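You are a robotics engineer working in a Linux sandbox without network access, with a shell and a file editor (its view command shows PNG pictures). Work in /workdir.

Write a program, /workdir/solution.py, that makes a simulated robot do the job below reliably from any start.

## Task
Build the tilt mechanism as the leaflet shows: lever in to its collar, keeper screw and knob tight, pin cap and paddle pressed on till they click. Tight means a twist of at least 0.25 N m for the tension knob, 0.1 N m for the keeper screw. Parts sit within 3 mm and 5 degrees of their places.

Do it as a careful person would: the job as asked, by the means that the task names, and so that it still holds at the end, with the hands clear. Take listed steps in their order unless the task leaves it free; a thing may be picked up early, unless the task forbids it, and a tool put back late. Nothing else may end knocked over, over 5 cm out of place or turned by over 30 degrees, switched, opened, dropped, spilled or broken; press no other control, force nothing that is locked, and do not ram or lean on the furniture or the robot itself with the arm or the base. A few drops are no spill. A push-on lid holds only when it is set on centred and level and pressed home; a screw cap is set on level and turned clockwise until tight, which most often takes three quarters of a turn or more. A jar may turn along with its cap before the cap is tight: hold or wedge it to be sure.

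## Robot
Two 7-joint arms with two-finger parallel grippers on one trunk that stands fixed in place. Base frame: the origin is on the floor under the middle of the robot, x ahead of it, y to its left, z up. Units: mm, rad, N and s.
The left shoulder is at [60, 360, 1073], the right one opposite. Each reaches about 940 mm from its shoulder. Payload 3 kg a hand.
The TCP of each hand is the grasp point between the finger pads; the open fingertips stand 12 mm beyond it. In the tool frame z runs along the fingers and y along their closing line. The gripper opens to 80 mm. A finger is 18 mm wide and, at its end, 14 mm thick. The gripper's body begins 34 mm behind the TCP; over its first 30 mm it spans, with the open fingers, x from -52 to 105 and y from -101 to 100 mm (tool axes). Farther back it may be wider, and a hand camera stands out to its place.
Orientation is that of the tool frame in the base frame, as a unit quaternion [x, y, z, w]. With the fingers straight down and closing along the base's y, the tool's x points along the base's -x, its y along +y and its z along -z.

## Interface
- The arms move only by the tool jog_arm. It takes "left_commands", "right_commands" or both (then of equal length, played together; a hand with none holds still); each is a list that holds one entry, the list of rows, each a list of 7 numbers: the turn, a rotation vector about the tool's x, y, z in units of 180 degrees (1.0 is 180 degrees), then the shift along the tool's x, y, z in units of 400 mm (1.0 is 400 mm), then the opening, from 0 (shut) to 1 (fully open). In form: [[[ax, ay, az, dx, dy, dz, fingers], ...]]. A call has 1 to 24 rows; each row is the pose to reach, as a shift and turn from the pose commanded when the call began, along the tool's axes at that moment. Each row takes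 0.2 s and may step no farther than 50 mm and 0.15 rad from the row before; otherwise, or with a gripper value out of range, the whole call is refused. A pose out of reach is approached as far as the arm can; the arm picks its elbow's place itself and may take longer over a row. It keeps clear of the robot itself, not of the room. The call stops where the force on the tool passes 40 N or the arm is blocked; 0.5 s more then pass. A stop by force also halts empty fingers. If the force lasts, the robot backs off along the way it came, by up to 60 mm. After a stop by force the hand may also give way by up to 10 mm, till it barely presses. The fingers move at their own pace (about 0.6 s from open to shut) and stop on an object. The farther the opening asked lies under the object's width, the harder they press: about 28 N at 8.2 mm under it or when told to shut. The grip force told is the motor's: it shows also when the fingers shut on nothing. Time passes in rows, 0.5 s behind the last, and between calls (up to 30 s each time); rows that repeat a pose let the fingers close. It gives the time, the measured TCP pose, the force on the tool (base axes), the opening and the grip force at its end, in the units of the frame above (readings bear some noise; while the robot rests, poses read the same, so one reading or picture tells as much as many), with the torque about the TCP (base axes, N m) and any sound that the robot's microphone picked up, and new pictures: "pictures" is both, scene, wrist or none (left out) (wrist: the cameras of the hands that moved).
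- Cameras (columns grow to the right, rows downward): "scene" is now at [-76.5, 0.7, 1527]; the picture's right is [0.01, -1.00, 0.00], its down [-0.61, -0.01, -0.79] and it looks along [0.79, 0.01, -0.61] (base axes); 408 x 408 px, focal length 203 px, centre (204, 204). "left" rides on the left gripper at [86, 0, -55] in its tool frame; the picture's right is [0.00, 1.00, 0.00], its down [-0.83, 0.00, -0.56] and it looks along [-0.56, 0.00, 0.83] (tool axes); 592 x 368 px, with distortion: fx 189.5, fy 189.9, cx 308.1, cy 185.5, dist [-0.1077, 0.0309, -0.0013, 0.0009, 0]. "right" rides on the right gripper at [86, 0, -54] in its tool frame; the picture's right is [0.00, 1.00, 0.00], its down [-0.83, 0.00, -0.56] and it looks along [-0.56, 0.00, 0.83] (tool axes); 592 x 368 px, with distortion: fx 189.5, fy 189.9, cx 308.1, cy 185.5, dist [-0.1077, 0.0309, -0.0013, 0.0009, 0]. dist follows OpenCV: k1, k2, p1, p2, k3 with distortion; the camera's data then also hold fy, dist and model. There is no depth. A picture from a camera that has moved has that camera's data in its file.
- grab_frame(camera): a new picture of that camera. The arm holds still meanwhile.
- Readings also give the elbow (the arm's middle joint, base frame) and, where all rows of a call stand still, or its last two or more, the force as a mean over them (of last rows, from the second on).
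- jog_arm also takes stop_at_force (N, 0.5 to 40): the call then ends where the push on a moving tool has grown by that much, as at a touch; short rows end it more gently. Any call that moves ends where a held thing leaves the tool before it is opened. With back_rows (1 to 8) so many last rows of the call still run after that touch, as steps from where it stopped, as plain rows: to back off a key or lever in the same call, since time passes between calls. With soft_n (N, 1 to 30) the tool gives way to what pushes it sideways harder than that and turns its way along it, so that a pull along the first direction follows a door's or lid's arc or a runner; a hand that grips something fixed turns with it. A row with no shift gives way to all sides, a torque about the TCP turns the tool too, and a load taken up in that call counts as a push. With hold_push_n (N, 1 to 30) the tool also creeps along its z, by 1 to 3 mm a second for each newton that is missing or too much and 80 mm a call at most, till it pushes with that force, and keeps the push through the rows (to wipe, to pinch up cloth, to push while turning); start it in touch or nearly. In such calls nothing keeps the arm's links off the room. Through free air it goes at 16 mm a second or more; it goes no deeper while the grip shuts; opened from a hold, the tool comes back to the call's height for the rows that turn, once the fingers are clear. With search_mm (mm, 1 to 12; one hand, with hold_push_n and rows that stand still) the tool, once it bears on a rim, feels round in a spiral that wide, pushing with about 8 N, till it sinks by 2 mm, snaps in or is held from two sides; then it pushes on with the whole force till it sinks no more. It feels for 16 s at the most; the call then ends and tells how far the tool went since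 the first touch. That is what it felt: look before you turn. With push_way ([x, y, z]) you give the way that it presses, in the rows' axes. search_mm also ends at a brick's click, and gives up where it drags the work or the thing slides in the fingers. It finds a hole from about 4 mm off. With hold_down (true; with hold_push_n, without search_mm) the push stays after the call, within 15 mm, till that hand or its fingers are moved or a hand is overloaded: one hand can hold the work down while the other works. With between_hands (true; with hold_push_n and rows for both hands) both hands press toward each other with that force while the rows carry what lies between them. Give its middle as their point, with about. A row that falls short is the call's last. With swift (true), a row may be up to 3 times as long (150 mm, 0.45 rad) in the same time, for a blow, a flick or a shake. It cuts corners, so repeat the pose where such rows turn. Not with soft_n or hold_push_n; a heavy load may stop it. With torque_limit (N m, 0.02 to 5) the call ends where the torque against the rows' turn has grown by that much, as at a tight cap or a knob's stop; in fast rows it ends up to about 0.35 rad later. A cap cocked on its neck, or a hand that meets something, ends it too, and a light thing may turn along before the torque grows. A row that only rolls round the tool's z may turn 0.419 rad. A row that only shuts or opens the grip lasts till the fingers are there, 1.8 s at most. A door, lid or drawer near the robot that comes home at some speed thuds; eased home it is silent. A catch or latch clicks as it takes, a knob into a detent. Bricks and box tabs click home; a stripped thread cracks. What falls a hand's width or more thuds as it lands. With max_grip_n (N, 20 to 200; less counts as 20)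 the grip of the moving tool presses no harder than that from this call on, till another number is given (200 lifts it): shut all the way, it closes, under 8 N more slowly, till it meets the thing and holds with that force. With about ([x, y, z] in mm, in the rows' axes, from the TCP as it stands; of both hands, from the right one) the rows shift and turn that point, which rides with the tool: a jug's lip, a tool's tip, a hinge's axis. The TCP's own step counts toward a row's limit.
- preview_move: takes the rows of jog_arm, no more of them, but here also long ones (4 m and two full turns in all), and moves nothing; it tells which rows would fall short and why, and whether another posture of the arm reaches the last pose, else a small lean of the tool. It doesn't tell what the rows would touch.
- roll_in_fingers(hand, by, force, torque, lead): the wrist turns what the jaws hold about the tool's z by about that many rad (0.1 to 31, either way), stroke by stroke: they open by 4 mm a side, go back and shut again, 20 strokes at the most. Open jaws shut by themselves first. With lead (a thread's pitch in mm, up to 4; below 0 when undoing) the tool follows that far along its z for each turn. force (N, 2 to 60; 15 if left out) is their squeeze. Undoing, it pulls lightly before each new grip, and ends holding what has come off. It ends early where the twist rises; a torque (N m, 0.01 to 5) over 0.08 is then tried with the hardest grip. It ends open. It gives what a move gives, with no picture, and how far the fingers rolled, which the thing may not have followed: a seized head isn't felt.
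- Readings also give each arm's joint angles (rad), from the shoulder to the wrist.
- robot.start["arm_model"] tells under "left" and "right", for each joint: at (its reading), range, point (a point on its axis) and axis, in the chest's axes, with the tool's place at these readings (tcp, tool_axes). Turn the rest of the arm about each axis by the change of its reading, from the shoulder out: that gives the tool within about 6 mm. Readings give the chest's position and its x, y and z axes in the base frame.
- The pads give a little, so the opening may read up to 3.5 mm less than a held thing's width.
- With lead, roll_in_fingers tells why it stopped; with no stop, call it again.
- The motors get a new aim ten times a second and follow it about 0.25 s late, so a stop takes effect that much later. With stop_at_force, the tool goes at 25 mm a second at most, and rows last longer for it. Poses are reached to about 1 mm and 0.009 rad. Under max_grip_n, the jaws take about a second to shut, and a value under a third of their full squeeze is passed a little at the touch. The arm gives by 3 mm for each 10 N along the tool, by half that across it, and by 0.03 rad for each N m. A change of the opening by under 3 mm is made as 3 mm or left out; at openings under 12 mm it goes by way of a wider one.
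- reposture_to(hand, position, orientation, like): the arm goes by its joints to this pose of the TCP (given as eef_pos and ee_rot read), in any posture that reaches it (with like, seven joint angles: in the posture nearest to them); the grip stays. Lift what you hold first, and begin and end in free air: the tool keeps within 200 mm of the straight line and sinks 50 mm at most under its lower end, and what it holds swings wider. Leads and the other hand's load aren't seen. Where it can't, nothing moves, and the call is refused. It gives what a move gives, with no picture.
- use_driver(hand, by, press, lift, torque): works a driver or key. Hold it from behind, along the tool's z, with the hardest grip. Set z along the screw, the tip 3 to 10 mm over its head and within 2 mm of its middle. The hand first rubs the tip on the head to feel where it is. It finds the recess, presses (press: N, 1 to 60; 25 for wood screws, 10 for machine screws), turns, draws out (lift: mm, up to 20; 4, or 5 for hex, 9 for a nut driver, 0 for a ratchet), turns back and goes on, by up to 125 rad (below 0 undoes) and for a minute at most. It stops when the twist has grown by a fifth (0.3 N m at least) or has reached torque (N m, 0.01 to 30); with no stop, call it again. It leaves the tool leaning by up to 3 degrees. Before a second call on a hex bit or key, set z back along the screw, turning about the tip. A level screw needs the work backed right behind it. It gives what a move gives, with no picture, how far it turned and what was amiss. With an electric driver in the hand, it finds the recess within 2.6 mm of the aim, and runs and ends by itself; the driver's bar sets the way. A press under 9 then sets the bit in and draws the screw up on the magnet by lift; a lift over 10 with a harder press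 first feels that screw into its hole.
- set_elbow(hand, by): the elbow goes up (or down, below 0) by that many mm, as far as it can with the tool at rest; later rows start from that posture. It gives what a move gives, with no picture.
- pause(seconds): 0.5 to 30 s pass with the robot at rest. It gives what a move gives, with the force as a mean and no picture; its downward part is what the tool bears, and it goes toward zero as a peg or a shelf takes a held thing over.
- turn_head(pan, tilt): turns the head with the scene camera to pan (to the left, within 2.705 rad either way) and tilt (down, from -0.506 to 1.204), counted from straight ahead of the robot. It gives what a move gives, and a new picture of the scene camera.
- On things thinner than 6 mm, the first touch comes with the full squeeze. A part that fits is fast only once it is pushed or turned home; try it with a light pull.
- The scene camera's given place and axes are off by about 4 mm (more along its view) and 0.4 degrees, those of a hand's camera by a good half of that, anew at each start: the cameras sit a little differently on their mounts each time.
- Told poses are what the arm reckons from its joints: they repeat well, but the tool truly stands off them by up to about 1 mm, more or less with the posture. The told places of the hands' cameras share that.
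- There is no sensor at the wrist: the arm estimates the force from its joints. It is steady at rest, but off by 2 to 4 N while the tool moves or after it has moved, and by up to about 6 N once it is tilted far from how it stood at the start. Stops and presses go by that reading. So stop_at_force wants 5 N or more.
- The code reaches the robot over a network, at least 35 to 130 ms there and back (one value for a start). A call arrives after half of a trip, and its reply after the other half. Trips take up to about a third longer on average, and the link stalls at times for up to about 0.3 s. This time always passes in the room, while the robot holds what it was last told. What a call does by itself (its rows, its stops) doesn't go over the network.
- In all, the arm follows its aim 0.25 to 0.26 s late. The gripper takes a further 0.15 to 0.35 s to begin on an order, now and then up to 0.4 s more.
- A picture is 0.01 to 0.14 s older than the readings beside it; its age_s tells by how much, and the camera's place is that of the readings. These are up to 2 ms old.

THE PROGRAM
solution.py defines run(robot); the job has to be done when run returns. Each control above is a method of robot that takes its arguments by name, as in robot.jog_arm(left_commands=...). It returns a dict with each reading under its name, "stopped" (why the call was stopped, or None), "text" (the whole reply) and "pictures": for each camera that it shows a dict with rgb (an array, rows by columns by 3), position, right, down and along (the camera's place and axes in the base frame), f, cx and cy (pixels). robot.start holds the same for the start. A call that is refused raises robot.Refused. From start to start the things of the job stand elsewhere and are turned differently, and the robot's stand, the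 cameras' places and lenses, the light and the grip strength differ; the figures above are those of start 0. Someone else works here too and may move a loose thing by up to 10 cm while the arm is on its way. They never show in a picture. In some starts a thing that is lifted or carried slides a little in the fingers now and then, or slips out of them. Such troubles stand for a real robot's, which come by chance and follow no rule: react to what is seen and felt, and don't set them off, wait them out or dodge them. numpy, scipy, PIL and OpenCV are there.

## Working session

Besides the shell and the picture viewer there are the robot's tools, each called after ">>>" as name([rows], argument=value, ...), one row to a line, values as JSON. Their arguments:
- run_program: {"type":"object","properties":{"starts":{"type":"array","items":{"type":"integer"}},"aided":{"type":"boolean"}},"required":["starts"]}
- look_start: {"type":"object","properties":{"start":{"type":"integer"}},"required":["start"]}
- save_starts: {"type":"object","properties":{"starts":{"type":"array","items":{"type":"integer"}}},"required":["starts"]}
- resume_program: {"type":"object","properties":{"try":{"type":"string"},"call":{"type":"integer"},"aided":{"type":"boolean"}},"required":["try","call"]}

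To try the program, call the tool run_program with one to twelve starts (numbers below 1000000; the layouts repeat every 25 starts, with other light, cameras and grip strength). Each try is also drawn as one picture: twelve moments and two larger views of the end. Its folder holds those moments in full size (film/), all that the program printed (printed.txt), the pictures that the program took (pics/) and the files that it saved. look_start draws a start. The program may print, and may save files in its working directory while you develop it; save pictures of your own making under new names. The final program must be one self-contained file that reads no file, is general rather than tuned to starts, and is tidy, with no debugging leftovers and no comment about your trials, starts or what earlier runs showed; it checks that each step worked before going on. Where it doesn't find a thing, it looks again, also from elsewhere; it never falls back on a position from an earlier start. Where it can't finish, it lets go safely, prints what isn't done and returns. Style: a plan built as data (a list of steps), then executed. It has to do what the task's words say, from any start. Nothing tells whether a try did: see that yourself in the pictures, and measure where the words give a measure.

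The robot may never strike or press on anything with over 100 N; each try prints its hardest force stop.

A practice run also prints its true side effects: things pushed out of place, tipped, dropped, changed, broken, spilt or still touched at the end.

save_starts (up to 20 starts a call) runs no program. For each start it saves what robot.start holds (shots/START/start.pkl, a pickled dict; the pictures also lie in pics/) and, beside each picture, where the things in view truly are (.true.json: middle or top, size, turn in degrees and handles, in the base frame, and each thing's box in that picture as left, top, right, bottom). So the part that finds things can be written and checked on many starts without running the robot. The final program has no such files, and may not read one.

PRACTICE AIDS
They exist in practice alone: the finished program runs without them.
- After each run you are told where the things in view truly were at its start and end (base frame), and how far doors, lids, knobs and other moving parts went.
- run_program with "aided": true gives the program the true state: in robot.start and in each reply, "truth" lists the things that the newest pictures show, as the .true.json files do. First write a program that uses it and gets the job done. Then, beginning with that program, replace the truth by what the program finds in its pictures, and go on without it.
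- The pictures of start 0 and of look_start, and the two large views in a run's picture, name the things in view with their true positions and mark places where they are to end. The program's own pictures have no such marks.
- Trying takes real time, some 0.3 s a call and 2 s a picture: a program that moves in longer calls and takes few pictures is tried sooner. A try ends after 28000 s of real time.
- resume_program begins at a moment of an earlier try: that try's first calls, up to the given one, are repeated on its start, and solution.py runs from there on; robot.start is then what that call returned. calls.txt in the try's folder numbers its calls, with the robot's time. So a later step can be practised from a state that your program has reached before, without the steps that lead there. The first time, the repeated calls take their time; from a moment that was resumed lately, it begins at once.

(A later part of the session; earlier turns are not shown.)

```bash
cd /workdir && cat src/d_hand.py src/e_bench.py
```

```text
# ---------------------------------------------------------------- arms

class Arm:
    """The kinematics of one arm, for many postures at once."""

    def __init__(self, model, chest):
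        self.at, self.limits = np.array(model["at"]), np.array(model["range"])
        self.limits[3, 0] = max(self.limits[3, 0], 0.5)
        self.axes, self.points = unit(model["axis"]) @ chest[:3, :3].T, apply(chest, model["point"])
        self.tool = chest @ rigid(np.transpose(model["tool_axes"]), model["tcp"])
        self.cross = np.array([np.cross(np.eye(3), axis) for axis in self.axes])

    def forward(self, joints):
        """The tool's poses, and the joints' axes and points."""
        n = len(joints)
        rotation, origin = np.tile(np.eye(3), (n, 1, 1)), np.zeros((n, 3))
        axes, points = np.zeros((n, 7, 3)), np.zeros((n, 7, 3))
        for j, k in enumerate(self.cross):
            t = (joints[:, j] - self.at[j])[:, None, None]
            axes[:, j], points[:, j] = rotation @ self.axes[j], rotation @ self.points[j] + origin
            rotation = rotation @ (np.eye(3) + np.sin(t) * k + (1 - np.cos(t)) * (k @ k))
            origin = points[:, j] - rotation @ self.points[j]
        poses = np.tile(np.eye(4), (n, 1, 1))
        poses[:, :3, :3], poses[:, :3, 3] = rotation, origin
        return poses @ self.tool, axes, points

    def solve(self, goals, seeds, rounds=30):
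        """Joint angles for the goals, found from the seeds, and whether each goal is reached."""
        joints = np.array(np.broadcast_to(seeds, (len(goals), 7)), float)
        low, high = self.limits[:, 0] + 0.04, self.limits[:, 1] - 0.04
        for _ in range(rounds):
            poses, axes, points = self.forward(joints)
            error = np.c_[(goals[:, :3, 3] - poses[:, :3, 3]) / 300,
                          np.radians(rotvec(goals[:, :3, :3] @ poses[:, :3, :3].transpose(0, 2, 1)))]
            if norm(error).max() < 1e-3:
                break
            jacobian = np.concatenate([np.cross(axes, poses[:, None, :3, 3] - points) / 300, axes], 2).transpose(0, 2, 1)
            ease = np.tile([1, 1, 0.35, 1, 1, 1, 1], (len(goals), 1))
            for _ in range(2):
                eased = (jacobian * ease[:, None]).transpose(0, 2, 1)
                step = (eased @ np.linalg.solve(jacobian @ eased + 1e-3 * np.eye(6), error[..., None]))[..., 0]
                ease = ease * ~(((joints <= low) & (step < 0)) | ((joints >= high) & (step > 0)))
            step *= np.minimum(1, 0.4 / np.maximum(np.abs(step).max(1), 1e-9))[:, None]
            joints = np.clip(joints + step, low, high)
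        return joints, norm(error) < 4e-3

    def links(self, joints):
        """Points along the forearm and the wrist of each posture; the arm is about 60 mm thick around them."""
        points = self.forward(joints)[2]
        return np.stack([points[:, 3] + share * (points[:, 4] - points[:, 3]) for share in np.linspace(0.2, 1, 7)], 1)

    def awkward(self, joints):
        room = np.minimum(joints - self.limits[:, 0], self.limits[:, 1] - joints)
        cost = (np.maximum(1 - room / 0.45, 0) ** 2).sum(1) * 4 + np.maximum(np.abs(joints[:, 2]) - 0.3, 0) * 2
        return cost + 0.1 * np.abs(joints[:, 6]) + 0.2 * np.abs(joints[:, 4]) + 0.4 * np.maximum(1.4 - joints[:, 3], 0)

    def strain(self, goals):
        """For each goal how awkward its easiest posture is (infinite if there is none), and that posture."""
        goals = np.array(goals)
        seeds = [(0.2, 0.4, 0.1, 1.6, 0, 1.1, roll) for roll in (0.4, -2.2)]
        joints, reached = self.solve(np.concatenate([goals] * len(seeds)), np.repeat(seeds, len(goals), 0))
        cost = np.where(reached, self.awkward(joints), np.inf).reshape(len(seeds), -1)
        return cost.min(0), joints.reshape(len(seeds), -1, 7)[cost.argmin(0), np.arange(len(goals))]


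class Hand:
    """One arm's gripper and camera, and the plain motions."""

    shapes = {}

    def __init__(self, robot, name):
        self.robot, self.name, self.side = robot, name, 1 if name == "left" else -1
        chest = rigid(np.transpose(robot.start["chest axes"]), robot.start["chest position"])
        self.arm = Arm(robot.start["arm_model"][name], chest)
        self.mount, self.wood = np.zeros(6), np.array([185.0, 157, 117])
        self.other = None
        self.held = self.move = self.grip = None  # the part in the fingers, the move planned for it, and the grip as measured
        self.lost = False  # whether the robot has told of a loss since the fingers last moved
        self.sounds, self.barred = [], []  # barred: poses that the hand failed to get to
        self.read(robot.start)
        self.aim, self.asked = self.pose, min(self.opening, 80)  # what the robot was last told
        self.doubt = np.zeros(2)  # the variance of the aim's place and turn, in units of that of one reading
        self.lens = inv(self.pose) @ camera_pose(robot.start["pictures"][name])

    def read(self, reply):
        self.pose = rigid(Rotation.from_quat(reply[self.name + "_ee_rot"]).as_matrix(), reply[self.name + "_eef_pos"])
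        self.opening, self.joints = reply[self.name + "_opening"], np.array(reply[self.name + "_joint angles"])
        self.force, self.moment = np.array(reply[self.name + "_force"]), np.array(reply[self.name + "_moment"])

    def call(self, control, **arguments):
        try:
            reply = getattr(self.robot, control)(**arguments)
        except self.robot.Refused as refusal:
            raise Trouble(f"the robot refused a call: {refusal}") from refusal
        self.read(reply)
        self.other.read(reply)
        self.lost |= "left the tool" in (reply["stopped"] or "")
        self.sounds += [line for line in reply["text"].splitlines() if line.startswith("heard")]
        return reply

    def work(self, control, **arguments):
        """Calls one of the controls that move the hand by themselves."""
        reply = self.call(control, hand=self.name, **arguments)
        self.aim, self.doubt = self.pose, np.ones(2)
        return reply

    def shape(self, opening=None):
        key = int(round(self.opening if opening is None else opening))
        if key not in self.shapes:
            self.shapes[key] = gripper_shape(key)
            self.shapes[key].front = copy.copy(self.shapes[key])
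            self.shapes[key].front.solids = self.shapes[key].solids[:5]
        return self.shapes[key]

    def look(self):
        picture = self.robot.grab_frame(camera=self.name)["pictures"][self.name]
        self.pose = camera_pose(picture) @ inv(self.lens)
        return Shot(picture, self)

    def rows(self, poses, openings=None, partner=None, **options):
        """Runs through the poses, one a row, till they are done or a call is stopped. partner: the other hand's."""
        jobs = [(self, poses, openings or [self.asked] * len(poses))]
        jobs += [(self.other, partner, [self.other.asked] * len(poses))] if partner else []
        for first in range(0, len(poses), 24):
            commands, last = {}, min(first + 24, len(poses)) - 1
            for hand, goals, widths in jobs:
                steps = [inv(hand.aim) @ goal for goal in goals[first:last + 1]]
                rows = [[*(rotvec(step) / 180), *(step[:3, 3] / 400), np.clip(width / 80, 0, 1)]
                        for step, width in zip(steps, widths[first:])]
                commands[hand.name + "_commands"] = [np.array(rows).tolist()]
            reply = self.call("jog_arm", **commands, **options)
            row = re.search(r"row (\d+)", reply["stopped"] or "")
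            for hand, goals, widths in jobs:
                hand.asked = widths[last]
                hand.track([hand.aim, *goals[first:last + 1]][:int(row[1]) + 1 if row else None], reply["stopped"])
            if reply["stopped"] or self.short_of(poses[last]):
                break
        return reply

    def track(self, poses, stopped):
        """Rows count from the commanded pose, which is not told: reckons it from the rows run and the readings."""
        a, b = poses[-2:]
        way, moved = b[:3, 3] - a[:3, 3], apart(poses[0], b)
        self.aim = blend(a, b, np.clip((self.pose - a)[:3, 3] @ way / (way @ way + 0.01), -3, 1)) if stopped else b
        self.doubt += (bool(stopped) + self.doubt[1] * (moved / 100) ** 2 + 0.02, 0.002)
        if self.short_of(self.aim) or norm(rotvec(inv(self.aim) @ self.pose)) > 1.5 + 3 * norm(self.moment):
            self.aim, self.doubt = self.pose, np.ones(2)
        elif moved > 2 and norm(self.force) < 4.5:
            gain = self.doubt / (self.doubt + 1)
            place = blend(self.aim, self.pose, gain[0])[:3, 3]
            self.aim, self.doubt = blend(self.aim, self.pose, gain[1]), self.doubt * (1 - gain)
            self.aim[:3, 3] = place

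    def route(self, goals, step=40, degrees=7.5, start=None):
        """Rows along straight lines through the goals."""
        poses, last = [], self.aim if start is None else start
        for goal in goals:
            n = max(norm(goal[:3, 3] - last[:3, 3]) / step, norm(rotvec(inv(last) @ goal)) / degrees) - 1e-6
            poses += [blend(last, goal, share) for share in np.linspace(0, 1, int(np.ceil(n)) + 1)[1:]]
            last = goal
        return poses

    def sweep(self, start, goal, joints):
        """Rows along a straight line, the wrist rolling the way that its joints allow; the last joints, or None."""
        leaning = swing(start[:3, 2], goal[:3, 2])
        lean, roll = rotvec(leaning), heading(inv(leaning @ start) @ goal)
        rolls = np.array([roll, roll - 360 * np.sign(roll)])

        def between(roll, share):
            pose = turn(lean, norm(lean) * share) @ start @ turn(Z, roll * share)
            pose[:3, 3] = start[:3, 3] + share * (goal[:3, 3] - start[:3, 3])
            return pose

        cost, misses = np.abs(rolls) / 360, np.zeros(2)
        for share in np.linspace(0, 1, 9):
            joints, reached = self.arm.solve(np.array([between(r, share) for r in rolls]), joints, 14)
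            cost, misses = cost + self.arm.awkward(joints) * (1 if share == 1 else 0.3), misses + ~reached
        best = (cost + 20 * misses).argmin()
        n = int(max(norm(goal[:3, 3] - start[:3, 3]) / 30, (norm(lean) + abs(rolls[best])) / 8)) + 1
        return [between(rolls[best], share) for share in np.linspace(0, 1, n + 1)[1:]], None if misses[best] else joints[best]

    def line(self, *goals, step=40, rest=0, **options):
        return self.rows(self.route(goals, step) + [goals[-1]] * rest or [goals[-1]], **options)

    def miss(self, goal):
        return apart(self.pose, goal)

    def short_of(self, goal):
        """Whether the tool is farther from the goal than the arm's give explains."""
        return self.miss(goal) > 5 + 0.5 * norm(self.force)

    def feel(self, *goals, force=6, step=2):
        """Goes slowly through the goals; tells whether a touch or a loss stopped it."""
        return bool(self.line(*goals, step=step, stop_at_force=force)["stopped"])

    def fingers(self, opening):
        self.lost = False
        if abs(min(opening, 80) - self.asked) > 0.5:
            self.rows([self.aim] * 3, [min(opening, 80)] * 3)

    def bears(self, grip):
        """Whether the load is still there, with the opening that the grip should have."""
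        return not self.lost and max(grip.width - grip.doubt - 4.5, 0.8) < self.opening < grip.width + 3


# ---------------------------------------------------------------- the bench: where things are, and the ways between them

class Bench:
    """What is known of the table, and motions that keep clear of it."""

    def __init__(self, robot):
        self.hands = self.left, self.right = Hand(robot, "left"), Hand(robot, "right")
        self.left.other, self.right.other = self.right, self.left
        self.poses = {}  # the board and the loose things
        self.mounted = {}  # the parts on the plate, in its frame
        self.missing = {}  # where parts that are being looked for were last; the hands still keep clear of there
        self.rivals = {}  # other places at which the survey saw something like a part
        self.watcher = None  # the hand that last measured the plate
        self.driver_home = None
        self.screw_tight = False

    @property
    def board(self):
        return self.poses["board"]

    def hand_for(self, name):
        return getattr(self, PARTS[name].hand)

    def pose(self, name):
        for hand in self.hands:
            if hand.held == name:
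                return hand.pose @ inv(hand.grip.pose)
        return self.poses["plate"] @ self.mounted[name] if name in self.mounted else self.poses[name]

    def middle(self, name):
        return apply(self.pose(name), SHAPES[name].middle)

    def seat(self, name):
        if name == "paddle":
            return self.pose("lever") @ inv(SEATS["lever"]) @ SEATS[name]
        return self.poses["plate"] @ SEATS[name]

    def things(self, *but):
        names = [*self.poses, *self.mounted, *(hand.held for hand in self.hands if hand.held)]
        return [(SHAPES[name], self.pose(name)) for name in names if name not in but]

    def points(self, *but):
        ghosts = [(SHAPES[name], pose) for name, pose in self.missing.items()]
        return np.vstack([apply(pose, shape.cloud) for shape, pose in self.things(*but) + ghosts])

    def cloud(self, hand, *but):
        """Points on everything that the hand must not meet."""
        other = hand.other
        arm = other.arm.links(other.joints[None])[0][:, None] + 75 * unit(np.indices((3, 3, 3)).reshape(3, -1).T - 1)
        return np.vstack([self.points(hand.held, *but), apply(other.pose, other.shape().cloud), arm.reshape(-1, 3)])

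    def headroom(self, shape, pose):
        corners = apply(pose, shape.corners)
        return (corners[:, 2] - floor(self.board, corners, 1.5)).min()

    def room(self, hand, tool, cloud):
        """The room around a hand and its load."""
        bodies = [(hand.shape(), tool)] + ([(SHAPES[hand.held], tool @ inv(hand.grip.pose))] if hand.held else [])
        return min(min(gap(*body, cloud), self.headroom(*body)) for body in bodies)

    def rate(self, hand, ways, opening, cloud, costs=0, tight=1.0):
        """The index and the cost of the best of several ways, each a list of poses of the tool."""
        shape, best, least = hand.shape(min(opening, 80)), None, np.inf
        costs = np.zeros(len(ways)) + costs
        open_ways = [i for i, way in enumerate(ways) if all(self.headroom(shape, tool) > 0.3 for tool in way)]
        if not open_ways:
            return best, least
        strain, joints = hand.arm.strain([ways[i][end] for end in (0, -1) for i in open_ways])
        costs = costs[open_ways] + strain.reshape(2, -1).max(0)
        costs += [3 * sum(apart(tool, pose) < 10 for pose in hand.barred for tool in ways[i]) for i in open_ways]
        links = hand.arm.links(joints[:len(open_ways)])
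        for k in np.argsort(costs):
            if costs[k] - 0.3 >= least:
                break
            over = links[k][links[k][:, 0] > 460]
            if (over[:, 2] < BOARD + 75).any() or norm(cloud[::3, None] - links[k][-3:]).min() < 75:
                continue
            gaps = []
            for tool in ways[open_ways[k]]:
                gaps.append(gap(shape, tool, cloud))
                if gaps[-1] < tight:
                    break
            cost = costs[k] + 4 / (min(gaps) + 1) - 0.01 * np.mean(gaps) if min(gaps) >= tight else np.inf
            if cost < least:
                best, least = open_ways[k], cost
        return best, least

    def path(self, hand, start, goal, joints, cloud):
        """Rows that rise as far as is needed to pass over things, and the last joints; None if there is no way."""
        ends = [(pose[:3, 3], self.room(hand, pose, cloud) - 1.5) for pose in (start, goal)]
        wanted = lambda pose: min(20, *(room + 0.1 * norm(pose[:3, 3] - end) for end, room in ends))
        needed = lambda pose: min(6, *(room + 0.03 * norm(pose[:3, 3] - end) - 1 for end, room in ends))
        raised = lambda pose, z: shift(0, 0, max(z - pose[2, 3], 0)) @ pose
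        least = min(start[2, 3], goal[2, 3])
        if not hand.held and norm(goal[:2, 3] - start[:2, 3]) > 60:
            least = max(least, OVERHEAD + 15)
        best, most = None, -np.inf
        for back, z in itertools.product((0, 60), least + np.arange(0, 330, 22)):
            away, near = start @ shift(0, 0, -back), goal @ shift(0, 0, -back)
            across, last = hand.sweep(raised(away, z), raised(near, z), joints)
            if last is None:
                continue
            poses = hand.route([away, raised(away, z)], 20, start=start) + across + hand.route([near, goal], 20, start=across[-1])
            spare = np.inf
            for pose in poses:
                room = self.room(hand, pose, cloud)
                spare = min(spare, room - wanted(pose)) if room >= needed(pose) else -np.inf
                if spare <= most + 1:
                    break
            else:
                best, most = (poses, last), spare
            if most >= -1:
                break
        return best

    def follow(self, hand, poses, cloud):
        """Runs through rows: quickly in the open, and slowly and by feel where they near something."""
        low = lambda pose: apply(pose, hand.shape().corners)[:, 2].min() < OVERHEAD
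        rooms = [self.room(hand, pose, cloud) for pose in [hand.aim, *poses]]
        close = [min(before, after) < 18 or (low(b) and b[2, 3] < a[2, 3] - 1)
                 for before, after, a, b in zip(rooms, rooms[1:], [hand.aim, *poses], poses)]
        for careful, run in itertools.groupby(zip(close, poses), key=lambda pair: pair[0]):
            rows = [pose for _, pose in run]
            reply = hand.rows(rows, **({"stop_at_force": min(11 + 0.7 * norm(hand.force), 26)} if careful else {}))
            if reply["stopped"] or hand.short_of(rows[-1]):
                hand.barred.append(poses[-1])
                raise Trouble(f"the {hand.name} hand did not get through: {reply['stopped'] or 'out of reach'}")

    def journey(self, hand, goal, cloud):
        """The rows to the goal, if need be by way of a step aside or of an easy posture."""
        direct = self.path(hand, hand.aim, goal, hand.joints, cloud)
        if direct:
            return direct[0]
        easy = [shift(620, self.board[1, 3] + 260 * hand.side, 1000) @ turn(Z, roll) @ DOWN for roll in (0, 90, -90)]
        for via in [shift(step) @ hand.aim for step in (-100 * X, 100 * Z)] + easy:
            first = self.path(hand, hand.aim, via, hand.joints, cloud)
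            second = first and self.path(hand, via, goal, first[1], cloud)
            if second:
                return first[0] + second[0]
        hand.barred.append(goal)
        raise Trouble(f"the {hand.name} hand has no free way")

    def travel(self, hand, goal, opening=None):
        """Goes to the goal and ends there with the given opening."""
        opening, cloud = hand.asked if opening is None else opening, self.cloud(hand)
        hand.fingers(min(hand.asked, opening))
        self.follow(hand, self.journey(hand, goal, cloud), cloud)
        hand.fingers(opening)

    def park(self, hand):
        if hand.held in (None, DRIVER) and hand.miss(parked(hand)) > 20:
            self.travel(hand, parked(hand))


OVERHEAD = BOARD + 86  # no loose thing reaches above this


def parked(hand):
    return shift(470, 420 * hand.side, 1040) @ DOWN


def gap(shape, pose, cloud):
    """The room between a shape and the cloud, up to 40 mm."""
    near = apply(inv(pose), cloud)
    near = near[((near > shape.corners.min(0) - 40) & (near < shape.corners.max(0) + 40)).all(1)]
    return min(shape.distance(near).min(), 40) if len(near) else 40
```

```bash
cd /workdir && cat src/f_sight.py src/g_moves.py
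```

```text
# ---------------------------------------------------------------- looking

def view(bench, hand, points, distance, earlier=(), *unhidden, steep=False):
    """A picture of the points from a free side on which little hides them, and on which no earlier one was taken."""
    bench.park(hand.other)
    target, points = (points.min(0) + points.max(0)) / 2, points[::len(points) // 40 + 1]
    blockers = [(shape, inv(pose)) for shape, pose in bench.things(*unhidden)]
    tools, costs = [], []
    for azimuth, tilt, farther in itertools.product(range(-120, 121, 20), (0, -11, -22, 12), (1, 1.17, 1.35)):
        tool = turn(Z, azimuth) @ turn(Y, tilt) @ DOWN
        camera = tool @ hand.lens
        eye = target - unit(camera[:3, 2] - 0.45 * steep * camera[:3, 1]) * distance * farther
        hidden = np.any([shape.hides(apply(back, points), apply(back, eye), 0) for shape, back in blockers], 0)
        repeats = sum(ramp(angle(camera[:3, 2], shot.camera[:3, 2]), 35, 15) for shot in earlier)
        tools.append(shift(eye - camera[:3, 3]) @ tool)
        costs.append(8 * hidden.mean() + 5 * repeats + abs(tilt) / 30 + 3 * (farther - 1) + apart(tools[-1], hand.aim) / 200)
    best, _ = bench.rate(hand, [[tool] for tool in tools], 80, bench.cloud(hand), costs, 15)
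    if best is None:
        raise Trouble(f"the {hand.name} hand has no place to look from")
    bench.travel(hand, tools[best], 80)
    return hand.look()


def views(bench, hand, name, pose, count, earlier=()):
    """Pictures of a part from several sides; the loose screw shows best from close above."""
    shots, steep = list(earlier), name == "screw" and name not in bench.mounted
    distance = 105 if steep else 125 + 0.45 * SHAPES[name].size.max()
    for _ in range(count):
        shots.append(view(bench, hand, apply(pose, SHAPES[name].cloud), distance, shots, name, steep=steep))
    return shots


def looker(bench, name, point):
    """The hand to look at a point with: the part's own, unless the point lies well on the other side."""
    hand = bench.hand_for(name)
    return hand if (point[1] - bench.board[1, 3]) * hand.side > -120 else hand.other


def levelled(bench, name, pose):
    """The pose set flat on the board or the table, if it is nearly so."""
    axis, middle = pose[:3, 2], apply(pose, SHAPES[name].middle)
    for slope, _ in PARTS[name].rests:
        level = unit(axis * (1, 1, 0) + 1e-6 * X) * np.cos(np.radians(slope)) + Z * np.sin(np.radians(slope))
        flat = about(pose, middle, swing(axis, level))
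        for height in (BOARD, TABLE):
            if angle(axis, level) < 6 and abs(grounded(name, flat, height) - flat)[2, 3] < 2.5:
                return grounded(name, flat, height)
    return pose


def confirm(bench, name, pose):
    """Looks closely at where a loose part is thought to be, and notes its pose if it is there."""
    middle = apply(pose, SHAPES[name].middle)
    shots = views(bench, looker(bench, name, middle), name, pose, 3 if name == "screw" else 2)
    evidence = Evidence(shots, bench.board, bench.things(name))
    fits = [evidence.examine(name, pose)]
    if fits[0].support < 0.4:
        fits += evidence.search(name, middle, 20 + 0.6 * SHAPES[name].size.max())
    found = max(fits, key=lambda f: f.support)
    if found.support > 0.21:
        bench.poses[name] = levelled(bench, name, found.pose)
        bench.missing.pop(name, None)
        bench.rivals.pop(name, None)
    return name in bench.poses


def locate(bench, name):
    """Makes sure where a loose part lies: looks where it was last seen, then around there, then all over the table."""
    if name in bench.poses:
        bench.missing[name] = bench.poses.pop(name)
    last = bench.missing.get(name)
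    if last is not None and any(confirm(bench, name, pose) for pose in [last, *bench.rivals.get(name, ())]):
        return
    start = apply(bench.board, (0, 400 * bench.hand_for(name).side, 0)) if last is None else apply(last, SHAPES[name].middle)
    centres = sorted(apply(bench.board, list(itertools.product((-120, 70), range(-450, 451, 180), [0]))), key=lambda c: norm(c - start))
    patch = np.array(list(itertools.product((-60, 0, 60), (-60, 0, 60), [5])))
    for centre in [start * (1, 1, 0) + BOARD * Z] + centres:
        shots = []
        for _ in range(2):
            shots.append(view(bench, looker(bench, name, centre), centre + patch, 200, shots))
        fits = Evidence(shots, bench.board, bench.things()).search(name, centre, 120 + SHAPES[name].size.max() / 2)
        for found in distinct(name, fits)[:2]:
            if found.support > 0.2 and confirm(bench, name, found.pose):
                return
    raise Trouble(f"the {name} is not to be found")


def distinct(name, fits):
    """The fits that are not at the place of a better one."""
    middles = [apply(found.pose, SHAPES[name].middle) for found in fits]
    return [found for i, found in enumerate(fits) if all(norm(middles[i] - other) > 20 for other in middles[:i])]


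def fit_plate(bench, pose, shots, slack, reaches):
    """Fits the plate, with what is on it, near the pose."""
    blockers = bench.things("plate", *bench.mounted) + [(SHAPES[name], pose @ seat) for name, seat in bench.mounted.items()]
    found = fit(SHAPES["plate"], pose, shots, (slack, slack, 1, 0, 0, slack / 2), reaches, blockers, pose)
    found.pose = grounded("plate", found.pose, BOARD)
    return found


def sight_plate(bench, hand, shots=()):
    """Measures the plate anew; if it is not where it was, looks for it around there."""
    plate = bench.poses["plate"]
    shots = list(shots) or views(bench, hand, "plate", plate, 1)
    found = fit_plate(bench, plate, shots, 2, (4, 3, 2, 1.5))
    if found.support < 0.3:
        shots = views(bench, hand, "plate", plate, 2, shots)
        evidence = Evidence(shots, bench.board, bench.things("plate", *bench.mounted))
        poses = [plate] + [found.pose for found in evidence.search("plate", plate[:3, 3], 260)]
        found = max((fit_plate(bench, pose, shots, 6, (8, 6, 4, 3, 2, 1.5)) for pose in poses), key=lambda f: f.support)
        if found.support < 0.22:
            raise Trouble("the plate is not to be found")
    bench.poses["plate"], bench.watcher = found.pose, hand


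def check_load(bench, hand, shot):
    """Measures how the part lies in the fingers."""
    name = hand.held
    pose, blockers = bench.pose(name), bench.things(name)
    if name == "screw":
        contrast, centre = find_ring(shot, pose @ shift(0, 0, 14.6), 3.6, 5.2)
        pose = pose @ shift(centre * (contrast > 0 and hand.move.grip is PARTS[name].grips[0]))
    elif name == DRIVER:
        pose = fit(SHAPES[name], pose, [shot], (1, 0.3, 1.5, 0.3, 0.3, 0.1), (6, 4, 3, 2, 1.5), blockers, hand.pose).pose
    else:  # it may have slid down between the pads
        down = unit(hand.pose[:3, 1] * hand.pose[2, 1] - Z)
        fits = [fit(SHAPES[name], shift(slid * down) @ pose, [shot], (1, 0.1, 0.5, 0.2, 0.4, 0.2), blockers=blockers, axes=hand.pose)
                for slid in (0, 3, 6, 9)]
        pose = fits[np.argmax([max(fits[0].support, 0.19), *(np.array([f.support for f in fits[1:]]) * (0.8, 0.72, 0.65))])].pose
    hand.grip = replace(hand.grip, pose=inv(pose) @ hand.pose)


def seated(bench, name, shots):
    """The pose of a part if the shots show it where it was put on the plate, else None."""
    put = bench.pose(name)
    if name == "screw":  # it shows best by filling the dark hole in the keeper
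        hole = bench.poses["plate"] @ shift(*SCREW_HOLE, 59.5)
        return put if max(find_ring(shot, hole, 5.5, 1.8)[0] for shot in shots) < 0.55 else None
    found = fit(SHAPES[name], put, shots, (2, 2, 2, 2, 2, 2), (5, 4, 3, 2, 1.5), bench.things(name))
    off = norm(apply(found.pose, SHAPES[name].middle) - bench.middle(name))
    return found.pose if found.support > PARTS[name].plain and off < 3.5 and angle(found.pose[:3, 2], put[:3, 2]) < 9 else None


def check_seat(bench, hand, name):
    """Looks whether a part is where it was put on the plate, and returns its pose there; if not, it counts as loose."""
    shots = []
    for _ in range(3):
        shots = views(bench, hand, name, bench.pose(name), 1, shots)
        sight_plate(bench, hand, shots)
        pose = seated(bench, name, shots)
        if pose is not None:
            return inv(bench.poses["plate"]) @ pose
    bench.poses[name] = bench.pose(name)
    del bench.mounted[name]
    raise Trouble(f"the {name} is not in its seat")


def survey(bench):
    """Looks over the table with both hands, and finds the board and the parts."""
    shots = []
    for hand, places in ((bench.left, ((630, 170), (740, 200), (750, 440), (630, 460))),
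                         (bench.right, ((630, -70), (740, -100), (750, -340), (630, -360)))):
        hand.fingers(80)
        own = [hand.look()]
        for x, y in places:
            hand.line(shift(x, y, 925) @ turn(Y, 12 * (x > 700)) @ DOWN)
            own.append(hand.look())
        hand.line(parked(hand))
        find_pads(hand, own[:3])
        calibrate(hand, own)
        shots += own
    board = find_board(shots)
    if board.support < 0.15:
        raise Trouble("the parts board is not to be found")
    bench.poses = {"board": board.pose, "surroundings": board.pose}
    ground = apply(board.pose, list(itertools.product(range(-160, 161, 10), range(-430, 431, 10), [0])))
    for hand in bench.hands:
        colours = [shot.sample(shot.smooth, shot.project(ground[shot.sees(ground)])) for shot in shots if shot.hand is hand]
        hand.wood = np.median(np.vstack(colours), 0)
    for least, name in itertools.product((0.33, 0.15), PARTS):
        if name not in bench.poses:
            found, *others = distinct(name, Evidence(shots, bench.board, bench.things()).search(name, bench.board[:3, 3], 999))
            if found.support > least:
                bench.poses[name] = levelled(bench, name, found.pose)
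                bench.rivals[name] = [other.pose for other in others[:3] if other.support > 0.75 * found.support]


def calibrate_cameras(bench):
    for hand in bench.hands[::-1]:
        shots = views(bench, hand, "plate", bench.poses["plate"], 4)
        sight_plate(bench, hand, shots)
        bench.poses["plate"] = grounded("plate", calibrate(hand, shots, bench.poses["plate"]), BOARD)


# ---------------------------------------------------------------- choosing grips, picking up and setting down

@dataclass
class Place:
    """Where a part is taken or let go."""
    pose: np.ndarray
    shifts: np.ndarray  # from that pose to where the part comes from, in the base frame
    play: float  # how much wider than the part the fingers stand
    rated: dict = field(default_factory=dict)


@dataclass
class Move:
    cost: float
    hand: Hand
    name: str
    grip: Grip
    source: np.ndarray  # the part's pose, turned as the grip wants it
    target: Place


def on_floor(pose):
    return Place(pose, np.outer((0, 20, 50), Z), 12)


def in_seat(bench, name):
    seat, way = bench.seat(name), np.array(PARTS[name].way, float)
    return Place(seat, np.linspace(way[-1], way[0], 3) @ seat[:3, :3].T, 8)


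def slid(tool, step):
    """The tool moved by as much of the step as lets the open fingers slide past what is between them."""
    return shift(step - tool[:3, 1] * (tool[:3, 1] @ step)) @ tool


def access(bench, hand, name, grip, place, cloud):
    """The cost of having a part in the grip at the place, and its pose there with the best of its turns."""
    if (hand, grip) not in place.rated:
        poses = [place.pose @ spin for spin in PARTS[name].turns]
        ways = [[slid(pose @ grip.pose, step) for step in place.shifts] for pose in poses]
        ways = [[way[0], way[0] @ shift(0, 0, -40), *way[1:]] for way in ways]
        best, cost = bench.rate(hand, ways, grip.width + place.play, cloud)
        place.rated[hand, grip] = cost, None if best is None else poses[best]
    return place.rated[hand, grip]


def transfer(bench, hands, name, source, target, rough, gone=()):
    """The cheapest move of a part from one place to another if the things named in gone were away, or None."""
    loose = bench.points(name, "plate", "board", *bench.mounted, *gone)
    if min(gap(SHAPES[name], shift(step) @ target.pose, loose) for step in target.shifts) < 2 and source.pose is not target.pose:
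        return None
    cloud, best = bench.points(name, *gone), None
    for grip, hand in itertools.product(sorted(PARTS[name].grips, key=lambda g: g.cost), hands):
        if (best and best.cost < grip.cost + 1.5) or (grip.rough and not rough):
            continue
        cost = grip.cost
        for place in sorted((source, target), key=lambda p: -len(p.rated)):
            cost += access(bench, hand, name, grip, place, cloud)[0] if cost < np.inf else 0
        if cost < (best.cost if best else np.inf):
            best = Move(cost, hand, name, grip, source.rated[hand, grip][1], target)
    return best


def free_places(bench, name):
    """Poses in which a part can stand free and away from the work; roomy, near ones on its hand's side come first."""
    shape, rest = SHAPES[name], resting(name, *PARTS[name].rests[0])
    spots = apply(bench.board, list(itertools.product(range(-150, 61, 10), range(-550, 551, 10), [0])))
    spots[:, 2] = floor(bench.board, spots)
    cloud, radius = bench.points(name), np.ptp(apply(rest, shape.corners), axis=0)[:2].min() / 2
    room = np.minimum(cKDTree(cloud[:, :2]).query(spots[:, :2])[0], np.abs(beyond(bench.board, spots)) + 15) - radius
    across = np.maximum(-bench.hand_for(name).side * spots[:, 1] + spots[:, 0] - 760, 0)
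    merit = np.minimum(room, 70) - 0.08 * norm(spots - bench.middle(name)) - 0.5 * across
    merit[(room < 24) | (norm(spots - (bench.board @ WORK)[:3, 3]) < 190 + radius)] = -np.inf
    for _ in range(6):
        if merit.max() == -np.inf:
            return
        spot = spots[merit.argmax()]
        merit[norm(spots - spot) < 60] = -np.inf
        for yaw in range(0, 360, 30):
            pose = shift(spot) @ turn(Z, yaw) @ rest
            if gap(shape, pose, cloud) > 15 and np.ptp(floor(bench.board, apply(pose, shape.corners), -4)) == 0:
                yield yaw, pose


def stopover(bench, name, onward=None, gone=()):
    """A move of a part to a free place, from which its own hand gets it to the onward place; or None."""
    part, own, source = PARTS[name], bench.hand_for(name), on_floor(bench.poses[name])
    cloud, moves = bench.points(name, *gone), []
    for place, hands, rough in [(source, bench.hands, True)] + [(onward, [own], False)] * bool(onward):
        if all(access(bench, hand, name, grip, place, cloud)[0] == np.inf
               for hand in hands for grip in part.grips if rough or not grip.rough):
            return None
    for tip, (yaw, pose) in itertools.product((0, 32, 45), free_places(bench, name)):
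        if (moves and tip) or len(moves) > 5 or (yaw and not tip and part.spin < 180 and part.rests[0] == UPRIGHT):
            continue
        tipped = about(pose, apply(pose, SHAPES[name].middle), turn(pose[:3, 1], tip))
        target = on_floor(grounded(name, tipped, lowest(name, pose) + 0.22 * tip))
        move = transfer(bench, [own, own.other], name, source, target, True, gone)
        second = move and transfer(bench, [own], name, on_floor(pose), onward or on_floor(pose), False, gone)
        if second:
            moves.append(replace(move, cost=move.cost + second.cost))
    return min(moves, key=lambda move: move.cost, default=None)


def pick(bench, move):
    """Looks once more from right above, takes the part and lifts it."""
    hand, name, grip = move.hand, move.name, move.grip
    bench.park(hand.other)
    bench.travel(hand, slid(move.source @ grip.pose, 50 * Z), grip.width + 12)
    found = Evidence([hand.look()], bench.board, bench.things(name)).refit(name, move.source)
    if found.support < 0.1:
        raise Trouble(f"the {name} is no longer where it was")
    bench.poses[name], tool = found.pose, found.pose @ grip.pose
    hand.feel(slid(tool, 40 * Z), slid(tool, 8 * Z), step=5)
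    hand.feel(tool)
    arrived = norm(hand.pose[:3, 3] - tool[:3, 3]) < 2.5
    if arrived:
        hand.fingers(PARTS[name].squeeze)
    if not (arrived and hand.bears(grip)):
        hand.barred.append(tool)
        hand.fingers(grip.width + 12)
        hand.feel(slid(hand.aim, 50 * Z), force=12, step=5)
        raise Trouble(f"the {hand.name} hand did not get hold of the {name}")
    x, _, z = (inv(tool) @ hand.pose)[:3, 3]
    hand.held, hand.move, hand.grip = name, replace(move, source=found.pose), replace(grip, pose=grip.pose @ shift(x, 0, z))
    del bench.poses[name]
    hand.line(shift(0, 0, 25) @ hand.aim, step=6)
    if not hand.bears(grip):
        raise Trouble(f"the {name} did not stay in the {hand.name} hand")


def approach(bench, hand, place):
    """Carries the load to where its way into the place begins; returns the turn that it has there."""
    cost, pose = access(bench, hand, hand.held, hand.move.grip, replace(place, rated={}), bench.cloud(hand))
    if cost == np.inf:
        raise Trouble(f"there is no room to place the {hand.held}")
    bench.travel(hand, shift(place.shifts[-1]) @ pose @ hand.grip.pose)
    return inv(place.pose) @ pose


def let_go(hand):
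    hand.fingers(hand.grip.width + 8)
    hand.held = hand.grip = None
    hand.feel(hand.aim @ shift(0, 0, -45), force=12, step=5)


def set_down(bench, hand, place):
    name = hand.held
    spin = approach(bench, hand, replace(place, shifts=place.shifts[:2]))
    check_load(bench, hand, hand.look())
    hand.feel(shift(0, 0, -4) @ place.pose @ spin @ hand.grip.pose, force=10 if name == "plate" else 5)
    bench.poses[name] = levelled(bench, name, grounded(name, bench.pose(name), lowest(name, place.pose)))
    let_go(hand)


def movable(bench, *but):
    return [name for name in ("stop", "housing", "cap", "spring", "sleeve", "knob", "keeper", "screw", "paddle")
            if name in bench.poses and name not in but]


def next_move(bench, name, target, hands, gone=()):
    """The move that takes a part to the target, else one that brings it to a better place first; or None."""
    pose = bench.poses[name]
    direct = target and transfer(bench, hands, name, on_floor(pose), replace(target, rated={}), False, gone)
    leans = PARTS[name].rests[0] == UPRIGHT and 6 < angle(pose[:3, 2], Z) < 45
    if direct and not leans:
        return direct
    return stopover(bench, name, target and replace(target, rated={}), gone) or direct


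def fetch(bench, name, target=None, hands=(), waiting=()):
    """Takes a part in a grip that suits the target or, without one, some free place; returns the move.

    Where no grip does, the part or its neighbours are moved first.
    """
    for _ in range(6):
        locate(bench, name)
        move = next_move(bench, name, target, hands)
        if move:
            pick(bench, move)
            if not target or move.target.pose is target.pose:
                return move
            set_down(bench, move.hand, move.target)
            continue
        ends = [bench.middle(name)] + ([target.pose[:3, 3]] if target else [])
        others = sorted(movable(bench, name, *waiting), key=lambda other: norm(bench.middle(other) - ends).min())[:4]
        blocker = next((other for i, other in enumerate(others) if next_move(bench, name, target, hands, others[:i + 1])), None)
        if not blocker:
            break
        set_aside(bench, blocker, (name, *waiting))
    raise Trouble(f"there is no way to take the {name}")


def set_aside(bench, name, waiting=()):
    move = fetch(bench, name, waiting=waiting)
    set_down(bench, move.hand, move.target)
```

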